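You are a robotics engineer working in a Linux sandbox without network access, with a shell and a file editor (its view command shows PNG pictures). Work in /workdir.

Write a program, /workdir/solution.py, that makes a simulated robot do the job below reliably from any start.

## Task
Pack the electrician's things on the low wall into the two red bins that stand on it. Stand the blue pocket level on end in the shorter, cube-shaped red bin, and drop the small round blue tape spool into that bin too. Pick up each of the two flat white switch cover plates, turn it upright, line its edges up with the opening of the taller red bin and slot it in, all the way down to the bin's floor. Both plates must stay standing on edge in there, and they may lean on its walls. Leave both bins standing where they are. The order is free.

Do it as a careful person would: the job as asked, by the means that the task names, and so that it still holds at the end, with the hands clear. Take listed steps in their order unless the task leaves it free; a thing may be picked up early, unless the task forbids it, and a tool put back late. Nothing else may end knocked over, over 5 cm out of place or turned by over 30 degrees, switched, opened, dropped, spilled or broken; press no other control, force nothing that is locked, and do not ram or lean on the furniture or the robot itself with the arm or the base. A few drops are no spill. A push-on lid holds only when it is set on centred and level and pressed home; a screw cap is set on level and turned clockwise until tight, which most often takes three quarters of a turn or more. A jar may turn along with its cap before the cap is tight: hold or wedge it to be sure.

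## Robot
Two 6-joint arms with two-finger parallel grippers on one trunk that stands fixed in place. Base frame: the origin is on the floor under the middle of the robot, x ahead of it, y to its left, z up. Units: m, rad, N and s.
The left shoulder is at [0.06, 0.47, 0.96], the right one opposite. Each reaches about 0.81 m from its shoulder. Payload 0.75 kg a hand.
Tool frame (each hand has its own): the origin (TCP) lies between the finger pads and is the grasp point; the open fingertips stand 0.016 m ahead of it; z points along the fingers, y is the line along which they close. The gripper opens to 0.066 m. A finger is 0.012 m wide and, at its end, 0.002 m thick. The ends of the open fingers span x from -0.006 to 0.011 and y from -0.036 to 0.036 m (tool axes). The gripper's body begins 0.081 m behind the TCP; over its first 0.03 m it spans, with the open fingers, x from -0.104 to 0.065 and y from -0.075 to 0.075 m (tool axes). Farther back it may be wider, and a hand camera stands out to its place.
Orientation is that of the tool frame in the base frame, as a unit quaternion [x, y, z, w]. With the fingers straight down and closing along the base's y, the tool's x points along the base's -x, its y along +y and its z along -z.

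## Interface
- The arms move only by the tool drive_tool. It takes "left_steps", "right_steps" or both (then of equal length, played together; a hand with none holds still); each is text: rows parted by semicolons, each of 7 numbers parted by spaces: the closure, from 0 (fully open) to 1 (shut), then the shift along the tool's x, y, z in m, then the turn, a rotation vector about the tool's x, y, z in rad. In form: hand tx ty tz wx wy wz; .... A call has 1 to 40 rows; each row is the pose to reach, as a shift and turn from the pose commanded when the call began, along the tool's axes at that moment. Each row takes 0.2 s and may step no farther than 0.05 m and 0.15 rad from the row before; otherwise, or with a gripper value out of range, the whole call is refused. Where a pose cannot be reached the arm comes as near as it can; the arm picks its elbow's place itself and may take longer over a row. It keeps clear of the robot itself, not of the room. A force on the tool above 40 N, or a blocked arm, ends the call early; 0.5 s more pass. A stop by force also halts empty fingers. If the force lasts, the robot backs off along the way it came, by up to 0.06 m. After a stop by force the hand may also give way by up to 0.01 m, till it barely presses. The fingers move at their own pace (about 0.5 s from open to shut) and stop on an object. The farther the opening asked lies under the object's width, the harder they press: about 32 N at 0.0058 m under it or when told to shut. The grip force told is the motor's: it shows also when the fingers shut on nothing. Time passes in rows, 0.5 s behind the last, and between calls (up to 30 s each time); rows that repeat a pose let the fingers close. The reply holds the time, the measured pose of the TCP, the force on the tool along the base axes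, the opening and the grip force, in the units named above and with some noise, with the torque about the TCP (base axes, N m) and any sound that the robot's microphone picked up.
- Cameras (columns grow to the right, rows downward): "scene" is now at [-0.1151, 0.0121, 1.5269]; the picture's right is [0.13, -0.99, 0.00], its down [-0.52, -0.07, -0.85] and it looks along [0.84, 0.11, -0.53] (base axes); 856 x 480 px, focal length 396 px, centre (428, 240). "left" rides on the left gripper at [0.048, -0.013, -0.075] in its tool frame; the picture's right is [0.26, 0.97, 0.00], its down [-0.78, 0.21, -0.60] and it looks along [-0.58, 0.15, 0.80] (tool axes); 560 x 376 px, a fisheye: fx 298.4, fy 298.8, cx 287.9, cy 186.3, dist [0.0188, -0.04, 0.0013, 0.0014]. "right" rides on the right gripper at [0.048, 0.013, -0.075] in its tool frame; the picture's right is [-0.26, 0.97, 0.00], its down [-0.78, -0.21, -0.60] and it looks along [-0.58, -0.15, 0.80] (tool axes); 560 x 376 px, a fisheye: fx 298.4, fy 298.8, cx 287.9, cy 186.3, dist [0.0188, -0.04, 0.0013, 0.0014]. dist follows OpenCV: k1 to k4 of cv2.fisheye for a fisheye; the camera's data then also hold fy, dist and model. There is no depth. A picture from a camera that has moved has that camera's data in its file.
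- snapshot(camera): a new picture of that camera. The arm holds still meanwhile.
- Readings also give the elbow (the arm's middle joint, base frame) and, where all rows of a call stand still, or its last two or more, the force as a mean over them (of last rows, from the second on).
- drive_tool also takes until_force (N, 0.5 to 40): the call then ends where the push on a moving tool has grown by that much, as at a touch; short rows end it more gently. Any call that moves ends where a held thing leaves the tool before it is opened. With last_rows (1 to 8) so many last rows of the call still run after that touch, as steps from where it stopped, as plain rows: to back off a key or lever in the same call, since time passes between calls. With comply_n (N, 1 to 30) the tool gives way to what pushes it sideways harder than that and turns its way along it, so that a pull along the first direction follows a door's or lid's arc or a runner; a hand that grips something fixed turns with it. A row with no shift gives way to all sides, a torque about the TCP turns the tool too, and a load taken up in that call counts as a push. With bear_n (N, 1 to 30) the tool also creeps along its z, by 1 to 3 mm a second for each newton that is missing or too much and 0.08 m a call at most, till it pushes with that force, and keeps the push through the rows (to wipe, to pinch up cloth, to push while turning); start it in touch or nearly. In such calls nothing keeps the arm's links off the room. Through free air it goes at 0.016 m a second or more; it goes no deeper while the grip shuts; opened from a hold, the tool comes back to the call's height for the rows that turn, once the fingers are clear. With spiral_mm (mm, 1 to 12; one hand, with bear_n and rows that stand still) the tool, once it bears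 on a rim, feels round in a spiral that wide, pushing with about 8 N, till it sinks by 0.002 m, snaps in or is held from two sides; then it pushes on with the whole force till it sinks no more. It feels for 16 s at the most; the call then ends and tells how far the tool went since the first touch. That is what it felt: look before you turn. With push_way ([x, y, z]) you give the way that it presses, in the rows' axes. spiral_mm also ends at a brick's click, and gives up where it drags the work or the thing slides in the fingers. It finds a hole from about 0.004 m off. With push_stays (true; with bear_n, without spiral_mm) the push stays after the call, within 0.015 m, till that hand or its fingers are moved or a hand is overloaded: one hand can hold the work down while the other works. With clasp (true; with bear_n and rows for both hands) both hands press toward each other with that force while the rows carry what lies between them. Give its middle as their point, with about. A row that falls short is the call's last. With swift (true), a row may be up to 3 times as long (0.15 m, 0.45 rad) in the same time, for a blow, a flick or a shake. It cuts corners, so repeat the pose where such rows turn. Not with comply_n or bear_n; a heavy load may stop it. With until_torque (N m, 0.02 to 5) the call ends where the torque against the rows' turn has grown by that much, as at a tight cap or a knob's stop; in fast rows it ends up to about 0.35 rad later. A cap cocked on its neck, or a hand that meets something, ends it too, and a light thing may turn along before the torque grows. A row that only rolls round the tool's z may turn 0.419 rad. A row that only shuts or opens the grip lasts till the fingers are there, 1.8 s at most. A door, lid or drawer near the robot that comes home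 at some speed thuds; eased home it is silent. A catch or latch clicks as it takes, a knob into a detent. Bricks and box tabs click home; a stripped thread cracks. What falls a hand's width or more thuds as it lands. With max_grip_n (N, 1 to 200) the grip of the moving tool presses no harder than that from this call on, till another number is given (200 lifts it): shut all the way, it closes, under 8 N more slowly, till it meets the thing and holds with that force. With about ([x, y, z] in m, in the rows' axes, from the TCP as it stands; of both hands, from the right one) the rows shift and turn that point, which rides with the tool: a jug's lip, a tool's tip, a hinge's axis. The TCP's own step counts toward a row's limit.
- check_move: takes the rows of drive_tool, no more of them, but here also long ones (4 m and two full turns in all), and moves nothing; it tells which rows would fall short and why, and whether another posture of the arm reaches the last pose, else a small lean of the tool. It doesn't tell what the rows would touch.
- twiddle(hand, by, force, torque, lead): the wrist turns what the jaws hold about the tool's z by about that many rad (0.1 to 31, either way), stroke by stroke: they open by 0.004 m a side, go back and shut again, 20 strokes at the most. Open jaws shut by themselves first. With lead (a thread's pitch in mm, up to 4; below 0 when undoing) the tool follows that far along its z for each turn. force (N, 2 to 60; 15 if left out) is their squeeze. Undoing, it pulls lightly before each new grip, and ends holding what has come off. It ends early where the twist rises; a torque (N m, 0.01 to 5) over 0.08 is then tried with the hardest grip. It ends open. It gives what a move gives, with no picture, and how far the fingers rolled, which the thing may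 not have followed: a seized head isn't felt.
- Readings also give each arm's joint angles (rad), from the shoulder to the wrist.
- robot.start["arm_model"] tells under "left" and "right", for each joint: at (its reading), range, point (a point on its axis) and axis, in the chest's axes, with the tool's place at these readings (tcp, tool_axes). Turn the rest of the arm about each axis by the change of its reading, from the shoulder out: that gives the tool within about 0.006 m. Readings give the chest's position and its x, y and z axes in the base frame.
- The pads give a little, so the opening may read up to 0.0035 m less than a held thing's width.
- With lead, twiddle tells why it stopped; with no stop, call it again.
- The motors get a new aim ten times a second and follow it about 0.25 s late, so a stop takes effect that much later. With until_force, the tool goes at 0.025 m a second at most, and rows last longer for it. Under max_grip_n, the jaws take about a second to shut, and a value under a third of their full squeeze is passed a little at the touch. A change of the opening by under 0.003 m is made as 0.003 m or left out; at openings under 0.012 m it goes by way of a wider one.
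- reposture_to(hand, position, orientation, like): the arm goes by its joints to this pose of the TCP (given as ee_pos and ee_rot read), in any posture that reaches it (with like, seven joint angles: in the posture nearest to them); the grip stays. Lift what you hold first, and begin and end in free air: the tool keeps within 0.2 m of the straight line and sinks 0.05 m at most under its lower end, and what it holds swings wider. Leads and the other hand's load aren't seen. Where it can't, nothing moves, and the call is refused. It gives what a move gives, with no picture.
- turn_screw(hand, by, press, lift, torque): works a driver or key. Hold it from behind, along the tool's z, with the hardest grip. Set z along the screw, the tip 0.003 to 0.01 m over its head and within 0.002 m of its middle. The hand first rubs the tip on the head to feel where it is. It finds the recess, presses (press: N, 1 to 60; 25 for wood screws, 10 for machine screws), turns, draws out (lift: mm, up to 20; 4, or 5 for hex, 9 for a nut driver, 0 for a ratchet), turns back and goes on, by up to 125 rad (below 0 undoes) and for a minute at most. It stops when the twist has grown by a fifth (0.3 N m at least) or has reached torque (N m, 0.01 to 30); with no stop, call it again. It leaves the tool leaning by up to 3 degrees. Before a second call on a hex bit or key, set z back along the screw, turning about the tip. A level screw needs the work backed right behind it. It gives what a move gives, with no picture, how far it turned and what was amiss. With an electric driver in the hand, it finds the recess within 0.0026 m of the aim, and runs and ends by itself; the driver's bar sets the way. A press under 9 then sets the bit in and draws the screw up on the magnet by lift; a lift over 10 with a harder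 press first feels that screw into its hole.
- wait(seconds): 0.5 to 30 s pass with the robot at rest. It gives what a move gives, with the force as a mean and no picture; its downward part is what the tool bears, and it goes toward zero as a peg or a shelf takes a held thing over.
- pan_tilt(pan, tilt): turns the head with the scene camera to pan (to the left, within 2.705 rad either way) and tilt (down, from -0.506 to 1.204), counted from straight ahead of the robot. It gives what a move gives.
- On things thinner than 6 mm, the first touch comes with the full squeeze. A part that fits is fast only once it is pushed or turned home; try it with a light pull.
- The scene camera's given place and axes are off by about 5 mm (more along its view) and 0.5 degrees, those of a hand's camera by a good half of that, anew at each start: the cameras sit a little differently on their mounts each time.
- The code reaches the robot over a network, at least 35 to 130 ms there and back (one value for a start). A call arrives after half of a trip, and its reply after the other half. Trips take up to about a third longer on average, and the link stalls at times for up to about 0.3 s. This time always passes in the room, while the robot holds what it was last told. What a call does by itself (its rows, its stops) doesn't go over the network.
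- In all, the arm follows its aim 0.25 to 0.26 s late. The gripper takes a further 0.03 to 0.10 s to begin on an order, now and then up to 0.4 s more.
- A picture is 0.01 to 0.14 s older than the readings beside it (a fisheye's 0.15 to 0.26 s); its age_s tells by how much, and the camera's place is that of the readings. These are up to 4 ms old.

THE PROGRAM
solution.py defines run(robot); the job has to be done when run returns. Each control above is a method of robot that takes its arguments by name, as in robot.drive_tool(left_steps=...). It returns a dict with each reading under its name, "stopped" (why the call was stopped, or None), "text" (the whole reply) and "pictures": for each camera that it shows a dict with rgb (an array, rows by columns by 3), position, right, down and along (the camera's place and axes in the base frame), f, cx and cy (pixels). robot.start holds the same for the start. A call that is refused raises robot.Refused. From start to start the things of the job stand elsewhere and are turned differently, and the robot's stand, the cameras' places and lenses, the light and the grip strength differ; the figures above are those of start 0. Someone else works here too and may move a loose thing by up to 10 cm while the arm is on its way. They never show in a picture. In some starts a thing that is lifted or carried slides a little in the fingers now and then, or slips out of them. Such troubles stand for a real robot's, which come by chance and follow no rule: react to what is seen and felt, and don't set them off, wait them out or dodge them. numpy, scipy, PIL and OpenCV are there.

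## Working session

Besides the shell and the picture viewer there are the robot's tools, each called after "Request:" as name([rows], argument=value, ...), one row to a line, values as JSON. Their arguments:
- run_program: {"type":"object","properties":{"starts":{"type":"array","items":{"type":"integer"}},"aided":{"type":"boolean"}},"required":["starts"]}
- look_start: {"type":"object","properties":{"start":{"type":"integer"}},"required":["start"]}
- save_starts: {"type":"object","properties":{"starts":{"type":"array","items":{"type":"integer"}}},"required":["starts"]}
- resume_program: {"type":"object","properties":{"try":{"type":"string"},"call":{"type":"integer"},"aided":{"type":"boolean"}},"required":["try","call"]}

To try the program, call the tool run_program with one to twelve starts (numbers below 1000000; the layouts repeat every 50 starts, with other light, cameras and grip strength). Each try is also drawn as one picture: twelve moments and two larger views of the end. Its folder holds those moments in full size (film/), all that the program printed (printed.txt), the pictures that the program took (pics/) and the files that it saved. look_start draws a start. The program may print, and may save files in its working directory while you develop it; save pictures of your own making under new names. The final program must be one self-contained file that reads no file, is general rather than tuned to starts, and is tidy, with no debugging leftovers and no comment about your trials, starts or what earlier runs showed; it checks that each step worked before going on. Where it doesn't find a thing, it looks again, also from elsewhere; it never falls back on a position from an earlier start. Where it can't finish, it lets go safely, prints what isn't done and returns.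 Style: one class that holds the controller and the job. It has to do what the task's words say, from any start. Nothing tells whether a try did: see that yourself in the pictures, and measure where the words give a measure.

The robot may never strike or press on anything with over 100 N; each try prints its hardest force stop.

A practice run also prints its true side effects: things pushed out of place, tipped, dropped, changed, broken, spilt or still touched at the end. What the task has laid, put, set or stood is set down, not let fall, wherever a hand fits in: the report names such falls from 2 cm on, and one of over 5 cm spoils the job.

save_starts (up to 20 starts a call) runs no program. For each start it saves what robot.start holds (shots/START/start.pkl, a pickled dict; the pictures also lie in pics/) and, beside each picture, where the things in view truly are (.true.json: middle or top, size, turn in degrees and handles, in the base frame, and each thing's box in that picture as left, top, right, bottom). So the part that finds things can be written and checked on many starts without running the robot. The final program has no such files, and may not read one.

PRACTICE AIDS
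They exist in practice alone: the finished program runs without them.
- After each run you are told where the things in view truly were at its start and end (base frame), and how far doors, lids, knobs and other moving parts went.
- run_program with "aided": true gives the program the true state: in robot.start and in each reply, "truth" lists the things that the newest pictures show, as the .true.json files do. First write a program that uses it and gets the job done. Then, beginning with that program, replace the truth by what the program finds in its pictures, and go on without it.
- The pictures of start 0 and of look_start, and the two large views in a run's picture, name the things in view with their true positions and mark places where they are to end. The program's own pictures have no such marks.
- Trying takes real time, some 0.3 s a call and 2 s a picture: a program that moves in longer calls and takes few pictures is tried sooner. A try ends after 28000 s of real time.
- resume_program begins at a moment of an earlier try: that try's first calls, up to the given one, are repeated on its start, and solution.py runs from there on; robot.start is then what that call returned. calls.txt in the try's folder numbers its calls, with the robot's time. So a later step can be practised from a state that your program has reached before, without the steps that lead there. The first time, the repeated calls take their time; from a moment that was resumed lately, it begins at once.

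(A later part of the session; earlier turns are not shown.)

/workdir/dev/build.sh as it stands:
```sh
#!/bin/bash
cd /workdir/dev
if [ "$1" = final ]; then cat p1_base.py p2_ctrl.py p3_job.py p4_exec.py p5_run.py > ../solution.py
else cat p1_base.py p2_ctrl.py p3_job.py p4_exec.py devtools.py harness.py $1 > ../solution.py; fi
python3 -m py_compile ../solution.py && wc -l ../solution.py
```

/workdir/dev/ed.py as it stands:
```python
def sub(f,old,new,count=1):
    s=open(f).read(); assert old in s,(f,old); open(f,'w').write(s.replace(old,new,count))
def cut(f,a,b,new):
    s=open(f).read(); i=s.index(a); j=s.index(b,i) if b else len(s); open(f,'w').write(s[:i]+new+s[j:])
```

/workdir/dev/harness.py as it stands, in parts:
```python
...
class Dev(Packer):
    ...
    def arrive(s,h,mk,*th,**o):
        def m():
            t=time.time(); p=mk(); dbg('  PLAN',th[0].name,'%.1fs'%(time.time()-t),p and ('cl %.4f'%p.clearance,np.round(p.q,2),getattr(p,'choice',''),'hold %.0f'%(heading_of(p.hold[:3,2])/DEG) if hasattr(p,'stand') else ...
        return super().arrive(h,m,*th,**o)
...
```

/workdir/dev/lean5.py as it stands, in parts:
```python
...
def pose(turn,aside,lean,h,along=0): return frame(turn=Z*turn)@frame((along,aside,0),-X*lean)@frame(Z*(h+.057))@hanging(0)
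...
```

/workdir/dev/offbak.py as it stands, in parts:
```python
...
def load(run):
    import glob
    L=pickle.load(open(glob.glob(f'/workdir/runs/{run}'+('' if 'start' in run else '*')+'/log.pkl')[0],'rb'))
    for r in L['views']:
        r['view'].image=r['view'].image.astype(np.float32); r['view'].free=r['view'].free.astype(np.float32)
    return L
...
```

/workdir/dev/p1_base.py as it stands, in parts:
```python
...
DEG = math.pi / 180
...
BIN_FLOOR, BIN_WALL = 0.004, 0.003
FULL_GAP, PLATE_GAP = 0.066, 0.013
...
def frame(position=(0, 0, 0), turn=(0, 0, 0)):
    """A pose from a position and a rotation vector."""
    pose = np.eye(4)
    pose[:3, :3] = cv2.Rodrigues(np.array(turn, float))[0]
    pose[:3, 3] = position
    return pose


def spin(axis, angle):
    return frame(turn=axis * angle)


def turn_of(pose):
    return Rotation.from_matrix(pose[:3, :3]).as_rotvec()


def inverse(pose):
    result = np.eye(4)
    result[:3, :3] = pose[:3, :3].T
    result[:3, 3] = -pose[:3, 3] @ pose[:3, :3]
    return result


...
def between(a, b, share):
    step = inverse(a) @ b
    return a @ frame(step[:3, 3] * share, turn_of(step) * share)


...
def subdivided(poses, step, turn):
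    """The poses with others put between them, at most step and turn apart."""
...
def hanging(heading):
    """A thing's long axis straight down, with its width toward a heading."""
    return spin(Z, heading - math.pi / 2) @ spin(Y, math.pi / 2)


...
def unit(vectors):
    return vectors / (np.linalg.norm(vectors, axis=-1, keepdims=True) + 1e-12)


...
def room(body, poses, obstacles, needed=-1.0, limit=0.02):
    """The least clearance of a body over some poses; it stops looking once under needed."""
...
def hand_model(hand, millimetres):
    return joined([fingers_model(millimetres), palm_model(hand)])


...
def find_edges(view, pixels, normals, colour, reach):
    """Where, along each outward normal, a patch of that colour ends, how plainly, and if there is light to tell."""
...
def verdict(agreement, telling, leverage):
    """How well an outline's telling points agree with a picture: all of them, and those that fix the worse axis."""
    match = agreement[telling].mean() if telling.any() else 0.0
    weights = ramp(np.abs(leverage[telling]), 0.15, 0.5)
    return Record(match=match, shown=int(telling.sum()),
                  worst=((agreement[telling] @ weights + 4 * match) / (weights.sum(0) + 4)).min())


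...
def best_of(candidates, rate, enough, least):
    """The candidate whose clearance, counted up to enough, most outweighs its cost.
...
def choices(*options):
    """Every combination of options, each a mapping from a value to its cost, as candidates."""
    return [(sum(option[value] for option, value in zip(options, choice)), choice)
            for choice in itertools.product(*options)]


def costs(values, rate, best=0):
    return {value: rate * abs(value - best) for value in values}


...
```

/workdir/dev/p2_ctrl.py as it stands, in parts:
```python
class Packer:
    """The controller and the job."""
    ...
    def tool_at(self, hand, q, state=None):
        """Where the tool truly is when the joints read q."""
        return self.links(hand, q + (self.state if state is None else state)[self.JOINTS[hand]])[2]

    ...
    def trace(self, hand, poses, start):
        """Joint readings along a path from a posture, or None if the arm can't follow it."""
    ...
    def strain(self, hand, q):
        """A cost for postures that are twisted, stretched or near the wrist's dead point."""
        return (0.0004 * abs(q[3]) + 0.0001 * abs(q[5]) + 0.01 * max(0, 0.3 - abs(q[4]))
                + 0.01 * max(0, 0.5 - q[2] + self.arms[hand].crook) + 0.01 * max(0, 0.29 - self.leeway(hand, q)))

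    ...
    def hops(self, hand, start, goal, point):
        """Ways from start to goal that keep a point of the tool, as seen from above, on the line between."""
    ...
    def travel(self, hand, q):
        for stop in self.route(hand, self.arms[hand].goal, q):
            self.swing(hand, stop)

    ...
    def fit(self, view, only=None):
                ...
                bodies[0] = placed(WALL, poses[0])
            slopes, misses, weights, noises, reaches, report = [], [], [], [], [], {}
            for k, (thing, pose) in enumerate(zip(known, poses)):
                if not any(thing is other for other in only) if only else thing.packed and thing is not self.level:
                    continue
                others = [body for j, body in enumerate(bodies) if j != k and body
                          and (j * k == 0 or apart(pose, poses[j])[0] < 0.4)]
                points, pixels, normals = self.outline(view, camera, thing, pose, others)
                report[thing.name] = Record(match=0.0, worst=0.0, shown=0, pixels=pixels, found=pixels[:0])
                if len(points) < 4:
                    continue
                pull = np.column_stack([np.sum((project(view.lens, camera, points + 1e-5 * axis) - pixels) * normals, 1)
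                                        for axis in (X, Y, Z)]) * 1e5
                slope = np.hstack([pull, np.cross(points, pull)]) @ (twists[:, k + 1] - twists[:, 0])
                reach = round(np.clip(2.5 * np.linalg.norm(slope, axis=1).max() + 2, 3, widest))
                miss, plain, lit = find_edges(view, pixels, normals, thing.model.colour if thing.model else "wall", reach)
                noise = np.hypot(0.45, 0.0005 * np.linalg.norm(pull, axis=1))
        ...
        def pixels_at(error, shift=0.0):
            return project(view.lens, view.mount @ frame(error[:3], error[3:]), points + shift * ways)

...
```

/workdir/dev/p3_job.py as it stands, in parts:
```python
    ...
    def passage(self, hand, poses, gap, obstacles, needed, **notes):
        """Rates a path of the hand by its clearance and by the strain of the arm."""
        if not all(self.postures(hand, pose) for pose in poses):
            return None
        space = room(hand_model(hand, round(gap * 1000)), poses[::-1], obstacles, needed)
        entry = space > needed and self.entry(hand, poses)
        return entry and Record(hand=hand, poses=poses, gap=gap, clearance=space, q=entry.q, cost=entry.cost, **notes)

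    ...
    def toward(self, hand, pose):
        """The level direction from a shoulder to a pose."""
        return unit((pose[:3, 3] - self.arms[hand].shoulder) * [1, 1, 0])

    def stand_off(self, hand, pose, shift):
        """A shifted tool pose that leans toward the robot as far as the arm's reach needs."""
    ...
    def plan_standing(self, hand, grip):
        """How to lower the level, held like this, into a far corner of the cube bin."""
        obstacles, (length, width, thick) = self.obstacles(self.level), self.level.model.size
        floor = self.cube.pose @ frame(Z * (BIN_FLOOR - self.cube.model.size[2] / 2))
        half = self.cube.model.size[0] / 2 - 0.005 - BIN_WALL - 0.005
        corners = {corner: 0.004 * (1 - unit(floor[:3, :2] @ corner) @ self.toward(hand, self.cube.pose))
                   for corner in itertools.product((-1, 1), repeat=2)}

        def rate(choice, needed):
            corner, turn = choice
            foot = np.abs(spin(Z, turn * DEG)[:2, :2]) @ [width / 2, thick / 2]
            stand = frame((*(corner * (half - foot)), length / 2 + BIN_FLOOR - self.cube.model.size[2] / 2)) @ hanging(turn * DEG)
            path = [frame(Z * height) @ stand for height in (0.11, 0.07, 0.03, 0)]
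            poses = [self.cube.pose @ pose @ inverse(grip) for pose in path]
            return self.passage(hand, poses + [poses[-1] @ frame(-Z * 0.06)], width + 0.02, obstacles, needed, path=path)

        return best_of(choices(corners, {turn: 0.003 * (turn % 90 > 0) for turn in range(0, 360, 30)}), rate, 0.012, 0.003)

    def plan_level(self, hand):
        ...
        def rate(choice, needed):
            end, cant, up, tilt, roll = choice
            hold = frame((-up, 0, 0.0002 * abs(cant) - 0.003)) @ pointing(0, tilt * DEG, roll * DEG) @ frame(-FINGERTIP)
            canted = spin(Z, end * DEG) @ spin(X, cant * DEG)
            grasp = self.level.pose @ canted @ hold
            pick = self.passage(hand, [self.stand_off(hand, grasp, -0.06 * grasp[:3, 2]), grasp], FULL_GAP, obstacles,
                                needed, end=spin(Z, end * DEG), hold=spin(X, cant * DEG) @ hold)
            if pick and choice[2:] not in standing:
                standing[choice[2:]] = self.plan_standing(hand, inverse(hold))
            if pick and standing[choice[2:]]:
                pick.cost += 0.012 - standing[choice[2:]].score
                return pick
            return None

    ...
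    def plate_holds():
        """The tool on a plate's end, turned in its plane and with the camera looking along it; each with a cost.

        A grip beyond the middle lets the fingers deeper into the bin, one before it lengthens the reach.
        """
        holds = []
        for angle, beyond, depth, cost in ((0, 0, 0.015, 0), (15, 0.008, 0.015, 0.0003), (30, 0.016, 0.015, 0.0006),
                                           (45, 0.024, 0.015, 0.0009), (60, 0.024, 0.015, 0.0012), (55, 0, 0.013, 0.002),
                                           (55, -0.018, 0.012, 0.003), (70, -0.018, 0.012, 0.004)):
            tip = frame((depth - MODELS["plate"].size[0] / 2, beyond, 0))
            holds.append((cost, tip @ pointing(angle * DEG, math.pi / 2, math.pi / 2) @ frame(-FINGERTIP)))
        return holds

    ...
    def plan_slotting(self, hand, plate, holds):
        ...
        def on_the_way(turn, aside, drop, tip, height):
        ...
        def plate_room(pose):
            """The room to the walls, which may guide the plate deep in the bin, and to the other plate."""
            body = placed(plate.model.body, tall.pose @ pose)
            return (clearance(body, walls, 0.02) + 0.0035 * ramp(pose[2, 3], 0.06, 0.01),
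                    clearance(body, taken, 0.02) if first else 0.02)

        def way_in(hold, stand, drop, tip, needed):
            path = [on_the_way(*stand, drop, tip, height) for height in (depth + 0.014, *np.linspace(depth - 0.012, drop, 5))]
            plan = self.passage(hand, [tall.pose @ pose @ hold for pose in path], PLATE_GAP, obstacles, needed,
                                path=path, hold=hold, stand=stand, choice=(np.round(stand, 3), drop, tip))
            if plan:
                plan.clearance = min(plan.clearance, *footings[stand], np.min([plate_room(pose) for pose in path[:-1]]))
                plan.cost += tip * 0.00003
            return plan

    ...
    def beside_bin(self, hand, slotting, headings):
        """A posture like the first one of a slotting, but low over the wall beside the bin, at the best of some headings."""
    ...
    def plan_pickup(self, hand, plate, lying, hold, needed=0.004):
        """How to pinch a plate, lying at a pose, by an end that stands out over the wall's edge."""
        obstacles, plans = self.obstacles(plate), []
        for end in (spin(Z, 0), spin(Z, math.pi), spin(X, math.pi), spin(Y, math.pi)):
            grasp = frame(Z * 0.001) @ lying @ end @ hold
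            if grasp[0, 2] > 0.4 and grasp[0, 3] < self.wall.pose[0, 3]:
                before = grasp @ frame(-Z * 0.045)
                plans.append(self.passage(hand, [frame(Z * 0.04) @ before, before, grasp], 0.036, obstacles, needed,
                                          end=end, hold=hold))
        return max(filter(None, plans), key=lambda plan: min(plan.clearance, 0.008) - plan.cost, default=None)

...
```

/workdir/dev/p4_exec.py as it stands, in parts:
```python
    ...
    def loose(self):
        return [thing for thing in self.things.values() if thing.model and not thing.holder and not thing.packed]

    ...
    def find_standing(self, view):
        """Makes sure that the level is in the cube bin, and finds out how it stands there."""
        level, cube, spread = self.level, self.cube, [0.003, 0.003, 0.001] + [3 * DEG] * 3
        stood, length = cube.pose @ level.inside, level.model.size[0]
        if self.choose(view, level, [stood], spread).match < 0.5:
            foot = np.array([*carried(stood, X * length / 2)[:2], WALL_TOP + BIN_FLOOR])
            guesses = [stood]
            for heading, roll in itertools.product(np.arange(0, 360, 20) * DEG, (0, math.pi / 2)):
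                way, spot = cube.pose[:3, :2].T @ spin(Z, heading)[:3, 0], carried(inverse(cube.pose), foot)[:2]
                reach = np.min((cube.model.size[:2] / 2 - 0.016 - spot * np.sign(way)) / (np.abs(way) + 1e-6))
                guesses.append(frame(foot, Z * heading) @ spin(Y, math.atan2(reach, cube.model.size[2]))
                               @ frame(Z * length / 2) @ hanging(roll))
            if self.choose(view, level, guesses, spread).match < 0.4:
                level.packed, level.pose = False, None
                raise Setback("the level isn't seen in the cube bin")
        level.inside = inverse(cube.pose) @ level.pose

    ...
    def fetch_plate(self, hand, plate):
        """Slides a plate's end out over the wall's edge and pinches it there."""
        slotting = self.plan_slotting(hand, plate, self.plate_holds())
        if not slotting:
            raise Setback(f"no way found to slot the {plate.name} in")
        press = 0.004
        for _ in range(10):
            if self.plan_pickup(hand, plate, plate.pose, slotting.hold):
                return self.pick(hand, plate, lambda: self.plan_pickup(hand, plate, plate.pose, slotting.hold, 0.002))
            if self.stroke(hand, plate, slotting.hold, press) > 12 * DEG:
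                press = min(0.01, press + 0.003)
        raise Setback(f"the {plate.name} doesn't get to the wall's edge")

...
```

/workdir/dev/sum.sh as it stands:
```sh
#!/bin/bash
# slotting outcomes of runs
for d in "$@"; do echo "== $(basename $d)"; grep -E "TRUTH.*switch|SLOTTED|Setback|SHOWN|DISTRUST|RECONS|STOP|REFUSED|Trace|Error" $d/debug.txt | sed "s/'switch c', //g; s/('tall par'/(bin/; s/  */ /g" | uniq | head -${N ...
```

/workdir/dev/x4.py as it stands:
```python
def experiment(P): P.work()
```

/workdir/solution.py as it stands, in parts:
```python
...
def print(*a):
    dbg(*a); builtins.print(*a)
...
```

```bash
cd /workdir/dev; N=30 ./sum.sh ../runs/034_start*; grep -h STROKE ../runs/034_start*/debug.txt | tr -s ' ' | tr '\n' ';'
```

```text
== 034_start123
 RECONSIDER v45 tall bin 0.38/0.28/70 True moved 3 mm 0°
 TRUTH v46 [((0.551, -0.196, 0.933), -12.0), (bin, (0.554, -0.196, 0.939), 78.0)]
 SLOTTED second plate planned [0. 3.] est [ 0. 3. -6.] lean 0 true [-1. 3. -6.]
 TRUTH v69 [((0.551, -0.199, 0.933), -14.0), ((0.579, -0.203, 0.932), 165.0), (bin, (0.554, -0.198, 0.939), 77.0)]
 SLOTTED first plate planned [ -4. -12.] est [ -0. -23. -8.] lean 12 true [-2. 3. -6.] [ 1. -25. -7.]
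== 034_start124
 RECONSIDER v10 level 0.71/0.39/104 True moved 7 mm 1°
 RECONSIDER v11 level 0.66/0.57/20 True moved 6 mm 0°
 RECONSIDER v32 second plate 0.60/0.28/19 False moved 0 mm 0°
 SHOWN v34 0.97/0.97/27
 TRUTH v39 [((0.564, -0.175, 0.933), 129.0), (bin, (0.562, -0.181, 0.939), -149.0)]
 SLOTTED second plate planned [4. 3.] est [-0. 5. -6.] lean 0 true [ 5. 4. -6.]
 TRUTH v62 [((0.564, -0.175, 0.933), -142.0), ((0.57, -0.19, 0.933), -50.0), (bin, (0.562, -0.181, 0.939), -149.0)]
 SLOTTED first plate planned [ 4. -14.] est [ 1. -11. -6.] lean 0 true [ 5. 4. -6.] [ 2. -12. -6.]
== 034_start129
 RECONSIDER v17 spool 0.02/0.02/134 True moved 30 mm 1°
Setback: the spool has shifted
 RECONSIDER v23 cube bin 0.10/0.01/66 True moved 12 mm 5°
 RECONSIDER v43 second plate 0.78/0.39/113 True moved 2 mm 0°
 RECONSIDER v47 second plate 0.78/0.23/98 True moved 2 mm 0°
 RECONSIDER v55 second plate 0.34/0.15/21 True moved 15 mm 16°
 TRUTH v61 [((0.568, -0.016, 0.933), 127.0), (bin, (0.565, -0.014, 0.939), 134.0)]
 SLOTTED second plate planned [263. -3.] est [-3. 0. -6.] lean 0 true [-4. -1. -6.]
 REFUSED 351 reposture_to it found no way there; nothing moved
 TRUTH v90 [((0.567, -0.018, 0.933), 125.0), ((0.582, -0.038, 0.933), 128.0), (bin, (0.564, -0.015, 0.939), 133.0)]
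 SLOTTED first plate planned [263. -16.] est [-27. 3. -7.] lean 9 true [-4. -0. -6.] [-29. 3. -6.]
== 034_start165
 TRUTH v38 [((0.587, -0.129, 0.933), 2.0), (bin, (0.589, -0.13, 0.939), -90.0)]
 SLOTTED second plate planned [-4. 3.] est [ 0. 3. -6.] lean 0 true [ 1. 2. -6.]
 TRUTH v61 [((0.587, -0.129, 0.933), 100.0), ((0.596, -0.133, 0.933), 170.0), (bin, (0.589, -0.13, 0.939), -90.0)]
 SLOTTED first plate planned [-4. -8.] est [-1. -8. -6.] lean 0 true [ 1. 2. -6.] [-3. -7. -6.]
== 034_start27
 RECONSIDER v34 second plate 0.80/0.39/115 True moved 2 mm 0°
 RECONSIDER v38 second plate 0.79/0.19/113 True moved 2 mm 0°
 RECONSIDER v50 second plate 0.09/0.03/19 True moved 16 mm 17°
 TRUTH v56 [((0.578, -0.006, 0.933), -37.0), (bin, (0.579, -0.007, 0.939), -128.0)]
 SLOTTED second plate planned [4. 3.] est [-0. 0. -6.] lean 0 true [ 0. 1. -6.]
 TRUTH v75 [((0.578, -0.006, 0.933), -39.0), ((0.602, -0.017, 0.932), -35.0), (bin, (0.579, -0.007, 0.939), -128.0)]
 SLOTTED first plate planned [ 4. -12.] est [ 2. -23. -8.] lean 11 true [ 0. 1. -6.] [ 6. -24. -7.]
== 034_start70
 RECONSIDER v24 second plate 0.34/0.04/103 False moved 0 mm 0°
Setback: the second plate isn't where it was
 RECONSIDER v40 second plate 0.73/0.31/84 True moved 2 mm 0°
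 SHOWN v48 0.94/0.93/30
 RECONSIDER v52 tall bin 0.33/0.06/62 True moved 3 mm 0°
 TRUTH v53 [((0.563, -0.103, 0.933), 105.0), (bin, (0.563, -0.102, 0.939), -78.0)]
 SLOTTED second plate planned [270. -3.] est [-0. 0. -6.] lean 0 true [-1. 0. -6.]
 SHOWN v72 0.97/0.96/25
 TRUTH v77 [((0.566, -0.124, 0.93), 102.0), ((0.566, -0.113, 0.928), 102.0), (bin, (0.563, -0.103, 0.939), -78.0)]
 SLOTTED first plate planned [274. 14.] est [-13. -1. -13.] lean 28 true [-21. 1. -9.] [-10. -1. -11.]
 STROKE press 4 turned 22 short 8; STROKE press 4 turned 32 short 6; STROKE press 4 turned 4 short 2; STROKE press 4 turned 22 short 13; STROKE press 7 turned 19 short 5; STROKE press 7 turned 29 short 0; STROKE press 4 turned 12 short 0; STROKE press 4 turned 15 short 15; STROKE press 7 turned 14 short 9; STROKE press 7 turned 31 short 1; STROKE press 4 turned 2 short 2; STROKE press 4 turned 7 short 22; STROKE press 7 turned 27 short 14; STROKE press 10 turned 19 short 8; STROKE press 10 turned 35 short 0; STROKE press 4 turned 0 short 0; STROKE press 4 turned 17 short 13; STROKE press 7 turned 36 short 0; STROKE press 7 turned 36 short 0; STROKE press 4 turned 2 short 0; STROKE press 4 turned 22 short 13; STROKE press 7 turned 24 short 0; STROKE press 7 turned 24 short 0; STROKE press 4 turned 18 short 12; STROKE press 7 turned 10 short 26; STROKE press 10 turned 14 short 17; STROKE press 10 turned 20 short 4; STROKE press 10 turned 28 short 0; STROKE press 4 turned 11 short 14; STROKE press 7 turned 23 short 16; STROKE press 4 turned 5 short 30; STROKE press 7 turned 20 short 18; STROKE press 10 turned 15 short 13; STROKE press 10 turned 40 short 1; STROKE press 4 turned 16 short 15; STROKE press 7 turned 36 short 1; STROKE press 7 turned 39 short 0;
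```

```bash
cd /workdir/dev; python3 - <<'E'
import cv2,glob,numpy as np
ims=[]
for r,n in (('034_start70',77),('034_start70',53),('034_start129',90),('034_start27',75),('034_start123',69),('034_start165',61)):
    f=glob.glob(f'../runs/{r}/v{n:02d}_*.jpg')[0]; ims.append(cv2.resize(cv2.imread(f),(560,376)))
cv2.imwrite('/tmp/a.png',np.vstack([np.hstack(ims[:3]),np.hstack(ims[3:])]))
E
```

```text
(no output)
```

View /tmp/a.png

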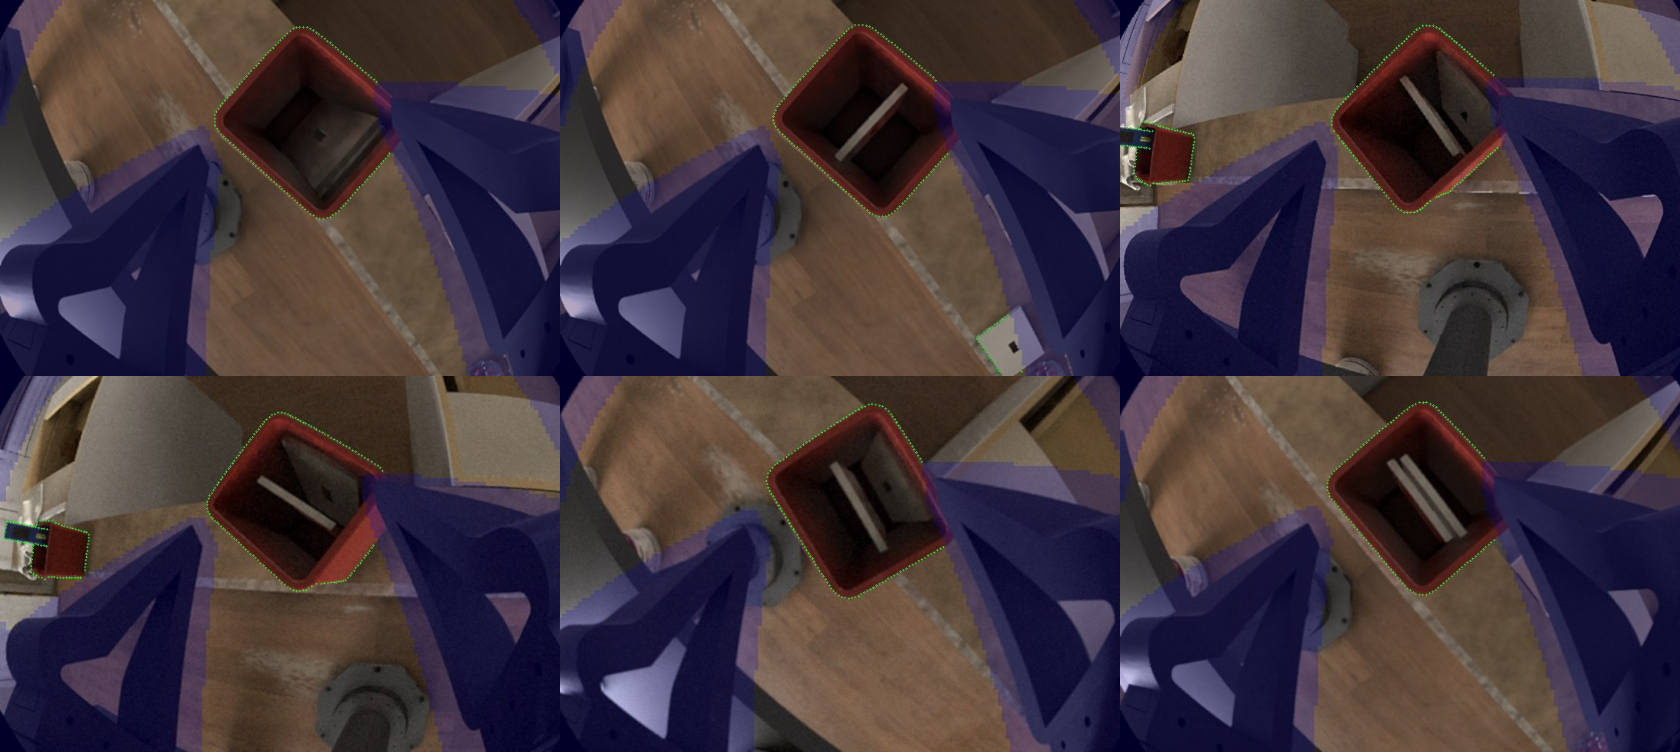

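```bash
cd /workdir/dev; awk 'length>120{print FILENAME":"FNR": "length": "$0}' p1_base.py p2_ctrl.py p3_job.py p4_exec.py; ./build.sh final; python3 -m pyflakes ../solution.py 2>&1 | head; python3 - <<'E'
import re,ast
s=open('../solution.py').read()
t=ast.parse(s)
names=[n.name for n in ast.walk(t) if isinstance(n,(ast.FunctionDef,ast.ClassDef))]+[x.id for n in t.body if isinstance(n,ast.Assign) for tg in n.targets for x in ast.walk(tg) if isinstance(x,ast.Name)]
for n in names:
    c=len(re.findall(r'\b'+n+r'\b',s))
    if c<2: print('unused',n)
kw=set(k.arg for n in ast.walk(t) if isinstance(n,ast.Call) for k in n.keywords if k.arg)
at=set(n.attr for n in ast.walk(t) if isinstance(n,ast.Attribute) and isinstance(n.ctx,ast.Load))
st=set(n.attr for n in ast.walk(t) if isinstance(n,ast.Attribute) and isinstance(n.ctx,ast.Store))
print('kw never read',sorted(kw-at)); print('stored never read',st-at)
E
./build.sh x4.py; grep -n "pixels\|found" devtools.py | head
```

```text
p1_base.py:212: 125:     """A thing to pack; grips are the least and the most that the opening reads on it, squeezes the grip's forces in turn."""
p2_ctrl.py:307: 125:             candidates = [(cost + 0.012, vias) for cost, vias in candidates] + self.hops(hand, start, goal, load.pose[:3, 3])
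p2_ctrl.py:464: 122:                 miss, plain, lit = find_edges(view, pixels, normals, thing.model.colour if thing.model else "wall", reach)
p2_ctrl.py:467: 134:                 report[thing.name] = verdict(good * np.exp(-0.5 * (miss / (1.5 * noise)) ** 2), lit | good, unit(pull) @ pose[:3, :2])
p2_ctrl.py:526: 122:             slope = np.array([np.sum((pixels_at(error + 1e-6 * way) - pixels) * normals, 1) for way in np.eye(6)]).T * 1e6
p2_ctrl.py:601: 123:         spots += [(0.4, other.was_at) for other in self.loose() if other.model is thing.model and other.was_at is not None]
p3_job.py:56: 130:             stand = frame((*(corner * (half - foot)), length / 2 + BIN_FLOOR - self.cube.model.size[2] / 2)) @ hanging(turn * DEG)
p3_job.py:59: 121:             return self.passage(hand, poses + [poses[-1] @ frame(-Z * 0.06)], width + 0.02, obstacles, needed, path=path)
p3_job.py:61: 123:         return best_of(choices(corners, {turn: 0.003 * (turn % 90 > 0) for turn in range(0, 360, 30)}), rate, 0.012, 0.003)
p3_job.py:105: 127:         return best_of(choices(costs((0, -0.02, 0.02), 0.03), costs((1, 0.5, 0), 0.002, 1), costs((1, 0.7, 0.4, 0), 0.006, 1)),
p3_job.py:118: 126:             return self.passage(hand, [self.stand_off(hand, grasp, -0.05 * grasp[:3, 2]), grasp], FULL_GAP, obstacles, needed,
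p3_job.py:159: 128:             return q is not None and Record(q=q, clearance=room(body, [pose], obstacles, limit=0.03), cost=self.strain(hand, q))
p3_job.py:177: 133:             plan = self.passage(hand, poses, 0.06, obstacles, needed, path=[inverse(self.cube.pose) @ pose @ grip for pose in poses])
p3_job.py:195: 121:                                            (45, 0.024, 0.015, 0.0009), (60, 0.024, 0.015, 0.0012), (55, 0, 0.013, 0.002),
p3_job.py:238: 126:             path = [on_the_way(*stand, drop, tip, height) for height in (depth + 0.014, *np.linspace(depth - 0.012, drop, 5))]
p3_job.py:261: 125:         drops = {drop: 0.1 * drop + 4 * drop ** 2 for drop in (0.001, 0.006, 0.011, 0.016, 0.021, 0.026, 0.032, 0.038, 0.044)
p3_job.py:266: 125:         """A posture like the first one of a slotting, but low over the wall beside the bin, at the best of some headings."""
p3_job.py:276: 138:             return q is not None and Record(q=q, clearance=room(hand_model(hand, round(PLATE_GAP * 1000)), [pose], obstacles, limit=0.04),
p3_job.py:311: 130:         return best_of(choices(costs((90, 70, 110, 50, 130, 25, 155, 0), 0.00002, 90), {FULL_GAP: 0, 0.044: 0.001 + 0.004 * turn},
p3_job.py:323: 126:             return self.plan_pickup(hand, plate, frame((self.wall.pose[0, 3] + inset, y + shift, z), Z * heading * DEG), hold)
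p3_job.py:350: 143:         candidates = choices({0.026: 0, 0.022: 0.0007, 0.018: 0.002}, costs((0, -0.008, 0.008, -0.016, 0.016, -0.03, 0.03, -0.05, 0.05), 0.03),
p4_exec.py:181: 128:         if arm.way_out and not self.trace(hand, subdivided([self.tool_at(hand, arm.goal), *arm.way_out], 0.016, 0.1), arm.goal):
p4_exec.py:383: 123:         guesses = [frame(plan.finish[:3, 3], turn_of(between(start, plan.finish, share))) for share in (1, 0.8, 0.55, 0.3)]
p4_exec.py:415: 123:         guesses = [spin(Y, angle * DEG) @ frame(Z * out) @ plate.pose for angle in range(-96, 97, 16) for out in (0, 0.01)]
p4_exec.py:417: 125:             self.travel(hand, self.beside_bin(hand, slotting, costs((heading - 12, heading, heading + 12), 0.0003, heading)))
p4_exec.py:555: 123:         """The level goes in before the spool, which would lie in its way; the plate nearer to its bin before the other."""
1978 ../solution.py
python3.13: No module named pyflakes
unused __init__
kw never read ['axis', 'choice', 'default', 'feel', 'for_other', 'found', 'hand', 'keepdims', 'key', 'lean', 'like', 'limit', 'max_grip_n', 'maxsize', 'orientation', 'pan', 'pixels', 'position', 'rcond', 'repeat', 'returnPoints', 'second_look', 'seconds', 'shift', 'tilt', 'trusting', 'turn']
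stored never read {'pixels', 'found'}
2094 ../solution.py
10:        for u in r.pixels: cv2.circle(im,tuple(int(v) for v in np.round(((u+.5)*S-.5))),1,(0,255,0),-1)
11:        for u in r.found: cv2.circle(im,tuple(int(v) for v in np.round(((u+.5)*S-.5))),0,(255,0,255),-1)
```

```bash
cd /workdir/dev; cat devtools.py; python3 - <<'E'
from ed import *
f='p1_base.py'
sub(f,'''    """A thing to pack; grips are the least and the most that the opening reads on it, squeezes the grip's forces in turn."""''',
'''    """A thing to pack, with the range that the opening reads on it and the grip's forces in turn."""''')
f='p2_ctrl.py'
sub(f,'''            candidates = [(cost + 0.012, vias) for cost, vias in candidates] + self.hops(hand, start, goal, load.pose[:3, 3])
''','''            candidates = [(cost + 0.012, vias) for cost, vias in candidates]
            candidates += self.hops(hand, start, goal, load.pose[:3, 3])
''')
sub(f,'''Record(match=0.0, worst=0.0, shown=0, pixels=pixels, found=pixels[:0])''','''Record(match=0.0, worst=0.0, shown=0)''')
sub(f,'''                miss, plain, lit = find_edges(view, pixels, normals, thing.model.colour if thing.model else "wall", reach)
''','''                colour = thing.model.colour if thing.model else "wall"
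                miss, plain, lit = find_edges(view, pixels, normals, colour, reach)
''')
sub(f,'''                report[thing.name] = verdict(good * np.exp(-0.5 * (miss / (1.5 * noise)) ** 2), lit | good, unit(pull) @ pose[:3, :2])
                report[thing.name].pixels, report[thing.name].found = pixels, (pixels + normals * miss[:, None])[good]
''','''                agreement = good * np.exp(-0.5 * (miss / (1.5 * noise)) ** 2)
                report[thing.name] = verdict(agreement, lit | good, unit(pull) @ pose[:3, :2])
''')
sub(f,'''            slope = np.array([np.sum((pixels_at(error + 1e-6 * way) - pixels) * normals, 1) for way in np.eye(6)]).T * 1e6
''','''            shifts = np.array([pixels_at(error + 1e-6 * way) - pixels for way in np.eye(6)])
            slope = np.sum(shifts * normals, -1).T * 1e6
''')
sub(f,'''        spots += [(0.4, other.was_at) for other in self.loose() if other.model is thing.model and other.was_at is not None]
''','''        spots += [(0.4, other.was_at) for other in self.loose()
                  if other.model is thing.model and other.was_at is not None]
''')
f='p3_job.py'
sub(f,'''            stand = frame((*(corner * (half - foot)), length / 2 + BIN_FLOOR - self.cube.model.size[2] / 2)) @ hanging(turn * DEG)
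''','''            stand = floor @ frame((*(corner * (half - foot)), length / 2)) @ hanging(turn * DEG)
''')
sub(f,'''        floor = self.cube.pose @ frame(Z * (BIN_FLOOR - self.cube.model.size[2] / 2))
''','''        floor = frame(Z * (BIN_FLOOR - self.cube.model.size[2] / 2))
''')
sub(f,'''0.004 * (1 - unit(floor[:3, :2] @ corner) @ self.toward(hand, self.cube.pose))''','''0.004 * (1 - unit(self.cube.pose[:3, :2] @ corner) @ self.toward(hand, self.cube.pose))''')
sub(f,'''            return self.passage(hand, poses + [poses[-1] @ frame(-Z * 0.06)], width + 0.02, obstacles, needed, path=path)

        return best_of(choices(corners, {turn: 0.003 * (turn % 90 > 0) for turn in range(0, 360, 30)}), rate, 0.012, 0.003)
''','''            poses.append(poses[-1] @ frame(-Z * 0.06))
            return self.passage(hand, poses, width + 0.02, obstacles, needed, path=path)

        turns = {turn: 0.003 * (turn % 90 > 0) for turn in range(0, 360, 30)}
        return best_of(choices(corners, turns), rate, 0.012, 0.003)
''')
sub(f,'''        return best_of(choices(costs((0, -0.02, 0.02), 0.03), costs((1, 0.5, 0), 0.002, 1), costs((1, 0.7, 0.4, 0), 0.006, 1)),
                       rate, 0.012, 0.003)
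''','''        return best_of(choices(costs((0, -0.02, 0.02), 0.03), costs((1, 0.5, 0), 0.002, 1),
                               costs((1, 0.7, 0.4, 0), 0.006, 1)), rate, 0.012, 0.003)
''')
sub(f,'''            return self.passage(hand, [self.stand_off(hand, grasp, -0.05 * grasp[:3, 2]), grasp], FULL_GAP, obstacles, needed,
                                end=np.eye(4), hold=inverse(lying) @ grasp)
''','''            poses = [self.stand_off(hand, grasp, -0.05 * grasp[:3, 2]), grasp]
            return self.passage(hand, poses, FULL_GAP, obstacles, needed, end=np.eye(4))
''')
sub(f,'''            return q is not None and Record(q=q, clearance=room(body, [pose], obstacles, limit=0.03), cost=self.strain(hand, q))
''','''            return q is not None and Record(q=q, clearance=room(body, [pose], obstacles, limit=0.03),
                                            cost=self.strain(hand, q))
''')
sub(f,'''            plan = self.passage(hand, poses, 0.06, obstacles, needed, path=[inverse(self.cube.pose) @ pose @ grip for pose in poses])
''','''            plan = self.passage(hand, poses, 0.06, obstacles, needed,
                                path=[inverse(self.cube.pose) @ pose @ grip for pose in poses])
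''')
sub(f,'''        for angle, beyond, depth, cost in ((0, 0, 0.015, 0), (15, 0.008, 0.015, 0.0003), (30, 0.016, 0.015, 0.0006),
                                           (45, 0.024, 0.015, 0.0009), (60, 0.024, 0.015, 0.0012), (55, 0, 0.013, 0.002),
                                           (55, -0.018, 0.012, 0.003), (70, -0.018, 0.012, 0.004)):
''','''        for angle, beyond, depth, cost in ((0, 0, 0.015, 0), (15, 0.008, 0.015, 0.0003),
                                           (30, 0.016, 0.015, 0.0006), (45, 0.024, 0.015, 0.0009),
                                           (60, 0.024, 0.015, 0.0012), (55, 0, 0.013, 0.002),
                                           (55, -0.018, 0.012, 0.003), (70, -0.018, 0.012, 0.004)):
''')
sub(f,'''            path = [on_the_way(*stand, drop, tip, height) for height in (depth + 0.014, *np.linspace(depth - 0.012, drop, 5))]
''','''            heights = depth + 0.014, *np.linspace(depth - 0.012, drop, 5)
            path = [on_the_way(*stand, drop, tip, height) for height in heights]
''')
sub(f,'''path=path, hold=hold, stand=stand, choice=(np.round(stand, 3), drop, tip))''','''path=path, hold=hold, stand=stand)''')
sub(f,'''                plan.clearance = min(plan.clearance, *footings[stand], np.min([plate_room(pose) for pose in path[:-1]]))
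''','''                plan.clearance = np.min([plan.clearance, *footings[stand], *map(min, map(plate_room, path[:-1]))])
''')
sub(f,'''np.min([plan.clearance, *footings[stand], *map(min, map(plate_room, path[:-1]))])''','''min(plan.clearance, *footings[stand], *(min(plate_room(pose)) for pose in path[:-1]))''')
sub(f,'''        drops = {drop: 0.1 * drop + 4 * drop ** 2 for drop in (0.001, 0.006, 0.011, 0.016, 0.021, 0.026, 0.032, 0.038, 0.044)
                 if drop > landing - 0.01}
''','''        drops = {drop: 0.1 * drop + 4 * drop ** 2
                 for drop in (0.001, 0.006, 0.011, 0.016, 0.021, 0.026, 0.032, 0.038, 0.044) if drop > landing - 0.01}
''')
sub(f,'''        """A posture like the first one of a slotting, but low over the wall beside the bin, at the best of some headings."""
        start, obstacles = slotting.poses[0], self.obstacles()
        middle = inverse(slotting.hold)[:3, 3]
''','''        """A posture like a slotting's first, but low over the wall beside the bin, at the best of some headings."""
        start, obstacles = slotting.poses[0], self.obstacles()
        middle, model = inverse(slotting.hold)[:3, 3], hand_model(hand, round(PLATE_GAP * 1000))
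''')
sub(f,'''room(hand_model(hand, round(PLATE_GAP * 1000)), [pose], obstacles, limit=0.04),''','''room(model, [pose], obstacles, limit=0.04),''')
sub(f,'''        return best_of(choices(costs((90, 70, 110, 50, 130, 25, 155, 0), 0.00002, 90), {FULL_GAP: 0, 0.044: 0.001 + 0.004 * turn},
''','''        return best_of(choices(costs((90, 70, 110, 50, 130, 25, 155, 0), 0.00002, 90),
                               {FULL_GAP: 0, 0.044: 0.001 + 0.004 * turn},
''')
sub(f,'''            return self.plan_pickup(hand, plate, frame((self.wall.pose[0, 3] + inset, y + shift, z), Z * heading * DEG), hold)
''','''            lying = frame((self.wall.pose[0, 3] + inset, y + shift, z), Z * heading * DEG)
            return self.plan_pickup(hand, plate, lying, hold)
''')
sub(f,'''        candidates = choices({0.026: 0, 0.022: 0.0007, 0.018: 0.002}, costs((0, -0.008, 0.008, -0.016, 0.016, -0.03, 0.03, -0.05, 0.05), 0.03),
''','''        candidates = choices({0.026: 0, 0.022: 0.0007, 0.018: 0.002},
                             costs((0, -0.008, 0.008, -0.016, 0.016, -0.03, 0.03, -0.05, 0.05), 0.03),
''')
f='p4_exec.py'
sub(f,'''        if arm.way_out and not self.trace(hand, subdivided([self.tool_at(hand, arm.goal), *arm.way_out], 0.016, 0.1), arm.goal):
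''','''        path = subdivided([self.tool_at(hand, arm.goal), *arm.way_out], 0.016, 0.1)
        if arm.way_out and not self.trace(hand, path, arm.goal):
''')
sub(f,'''        guesses = [frame(plan.finish[:3, 3], turn_of(between(start, plan.finish, share))) for share in (1, 0.8, 0.55, 0.3)]
''','''        guesses = [frame(plan.finish[:3, 3], turn_of(between(start, plan.finish, share)))
                   for share in (1, 0.8, 0.55, 0.3)]
''')
sub(f,'''        guesses = [spin(Y, angle * DEG) @ frame(Z * out) @ plate.pose for angle in range(-96, 97, 16) for out in (0, 0.01)]
''','''        guesses = [spin(Y, angle * DEG) @ frame(Z * out) @ plate.pose
                   for angle in range(-96, 97, 16) for out in (0, 0.01)]
''')
sub(f,'''            self.travel(hand, self.beside_bin(hand, slotting, costs((heading - 12, heading, heading + 12), 0.0003, heading)))
''','''            headings = costs((heading - 12, heading, heading + 12), 0.0003, heading)
            self.travel(hand, self.beside_bin(hand, slotting, headings))
''')
sub(f,'''        """The level goes in before the spool, which would lie in its way; the plate nearer to its bin before the other."""''',
'''        """The level goes in before the spool, which would lie in its way; of the plates, the one nearer to the bin."""''')
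sub(f,'''                level.packed, level.pose = False, None
''','''                level.packed, level.done, level.pose = False, False, None
''')
sub(f,'        press = 0.004\n','        press = 0.006\n')
sub(f,'press = min(0.01, press + 0.003)','press = min(0.01, press + 0.002)')
E
grep -n "plan.hold\|\.hold" p3_job.py p4_exec.py | cut -c1-170
```

```text
# ======== development harness ========
import pickle, time, traceback
def overlay(P,view,report,S=1.5):
    im=np.clip(view.image*(1.25 if view.camera=='scene' else 1),0,255).astype(np.uint8)
    im[view.free<.99]=im[view.free<.99]*np.array([.8,.8,.8])+np.array([0,0,40])
    if view.camera=='scene': S=S*1.5
    im=cv2.resize(im,None,fx=S,fy=S,interpolation=cv2.INTER_CUBIC)
    for n,r in report.items():
        for u in r.pixels: cv2.circle(im,tuple(int(v) for v in np.round(((u+.5)*S-.5))),1,(0,255,0),-1)
        for u in r.found: cv2.circle(im,tuple(int(v) for v in np.round(((u+.5)*S-.5))),0,(255,0,255),-1)
    if view.camera=='scene': im=im[int(im.shape[0]*.15):int(im.shape[0]*.65),int(im.shape[1]*.15):int(im.shape[1]*.85)]
    return np.ascontiguousarray(im[...,::-1])
TRUE_NAME={'tall bin':'tall parts bin','cube bin':'parts bin','level':'pocket level','spool':'thread tape spool','first plate':'switch cover plate','second plate':'switch cover plate'}
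def compare(P,truth):
    out=[]
    for n,t in P.things.items():
        if n=='wall' or t.pose is None: continue
        T=P.place(t); c=[k for k in truth if k['name']==TRUE_NAME[n] and 'centre' in k]
        if not c: continue
        k=min(c,key=lambda k:np.linalg.norm(k['centre']-T[:3,3])); d=(T[:3,3]-k['centre'])*1e3
        if np.linalg.norm(d)>100 and 'plate' in n and len(c)<2: continue
        yaw=0 if n=='spool' else math.degrees(wrapped(heading_of(T[:3,0])-k['yaw']*DEG,math.pi/2 if n=='cube bin' else math.pi))
        out.append((n,d,yaw,k,t))
    return out
p3_job.py:274:        middle, model = inverse(slotting.hold)[:3, 3], hand_model(hand, round(PLATE_GAP * 1000))
p4_exec.py:9:        return [thing for thing in self.things.values() if thing.model and not thing.holder and not thing.packed]
p4_exec.py:76:        if thing.holder:
p4_exec.py:83:        if thing.holder:
p4_exec.py:91:        stayed = not thing.holder and apart(pose, best.pose)[0] < 0.008
p4_exec.py:92:        if best.worst > (0.65 if thing.holder else 0.55) and (better or stayed):
p4_exec.py:103:            if thing.holder and not self.gripping(thing.holder):
p4_exec.py:105:            if thing.holder:
p4_exec.py:110:            if seen.shown < 13 or thing.holder and (trusting or thing is self.spool):
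p4_exec.py:112:            if seen.worst > (0.6 if thing.holder else thing.least) or self.reconsider(view, thing, seen):
p4_exec.py:114:            if not thing.holder:
p4_exec.py:117:            if view.camera == thing.holder and seen.worst < 0.4 and seen.match < 0.6:
p4_exec.py:290:            if not level.holder:
p4_exec.py:336:        self.calibrate(hand, *[thing for thing in (self.tall, spool) if thing.pose is not None and not thing.holder])
p4_exec.py:337:        if not spool.holder:
p4_exec.py:344:        if spool.holder == "right" or not (spool.holder or spool.packed or self.plan_spool(hand, spool.pose)):
p4_exec.py:349:            if not spool.holder:
p4_exec.py:374:        self.follow(hand, [frame(Z * 0.008) @ plate.pose @ plan.hold])
p4_exec.py:376:        self.follow(hand, [frame(-Z * press) @ plate.pose @ plan.hold], 0.025)
p4_exec.py:379:        grip = frame((*grip[:2, 3], plan.hold[2, 3] - press)) @ frame(turn=turn_of(grip))
p4_exec.py:399:            if self.plan_pickup(hand, plate, plate.pose, slotting.hold):
p4_exec.py:400:                return self.pick(hand, plate, lambda: self.plan_pickup(hand, plate, plate.pose, slotting.hold, 0.002))
p4_exec.py:401:            if self.stroke(hand, plate, slotting.hold, press) > 12 * DEG:
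p4_exec.py:434:            if not plate.holder:
p4_exec.py:510:                load.pose = load.holder = None
```

```bash
cd /workdir/dev; python3 - <<'E'
from ed import *
f='p3_job.py'
sub(f,'''            canted = spin(Z, end * DEG) @ spin(X, cant * DEG)
            grasp = self.level.pose @ canted @ hold
            pick = self.passage(hand, [self.stand_off(hand, grasp, -0.06 * grasp[:3, 2]), grasp], FULL_GAP, obstacles,
                                needed, end=spin(Z, end * DEG), hold=spin(X, cant * DEG) @ hold)
''','''            grasp = self.level.pose @ spin(Z, end * DEG) @ spin(X, cant * DEG) @ hold
            poses = [self.stand_off(hand, grasp, -0.06 * grasp[:3, 2]), grasp]
            pick = self.passage(hand, poses, FULL_GAP, obstacles, needed, end=spin(Z, end * DEG))
''')
sub(f,'''                before = grasp @ frame(-Z * 0.045)
                plans.append(self.passage(hand, [frame(Z * 0.04) @ before, before, grasp], 0.036, obstacles, needed,
                                          end=end, hold=hold))
''','''                before = grasp @ frame(-Z * 0.045)
                poses = [frame(Z * 0.04) @ before, before, grasp]
                plans.append(self.passage(hand, poses, 0.036, obstacles, needed, end=end))
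''')
f='devtools.py'
sub(f,'''def overlay(''','''_outline=Packer.outline; _PX={}
def _rec(s,view,camera,thing,pose,others):
    r=_outline(s,view,camera,thing,pose,others); _PX[thing.name]=r[1]; return r
Packer.outline=_rec
def overlay(''')
sub(f,'for u in r.pixels:','for u in _PX.get(n,[]):')
cut(f,'        for u in r.found','    if view.camera==\'scene\': im=im[','')
sub('harness.py',"getattr(p,'choice','')","np.round(np.array(p.stand)*[1/DEG,1e3]) if hasattr(p,'stand') else '','drop %.0f'%((p.path[-1][2,3]+.0065)*1e3) if hasattr(p,'stand') else ''")
E
awk 'length>120{print FILENAME":"FNR": "length": "$0}' p1_base.py p2_ctrl.py p3_job.py p4_exec.py; ./build.sh x4.py; python3 vv.py 034_start70:24,25,26
```

```text
2113 ../solution.py
034_start70 24 sur 13 tall 0.94/0.94/7 firs 0.91/0.87/75 seco 0.34/0.04/103
034_start70 25 sur 8 wall 0.98/0.98/44 tall 0.84/0.82/60 cube 0.94/0.92/42 leve 0.94/0.93/23 firs 0.94/0.94/34 seco 0.37/0.14/37
034_start70 26 sur 19 tall 0.79/0.74/38 firs 0.79/0.55/16 seco 0.90/0.86/121
```

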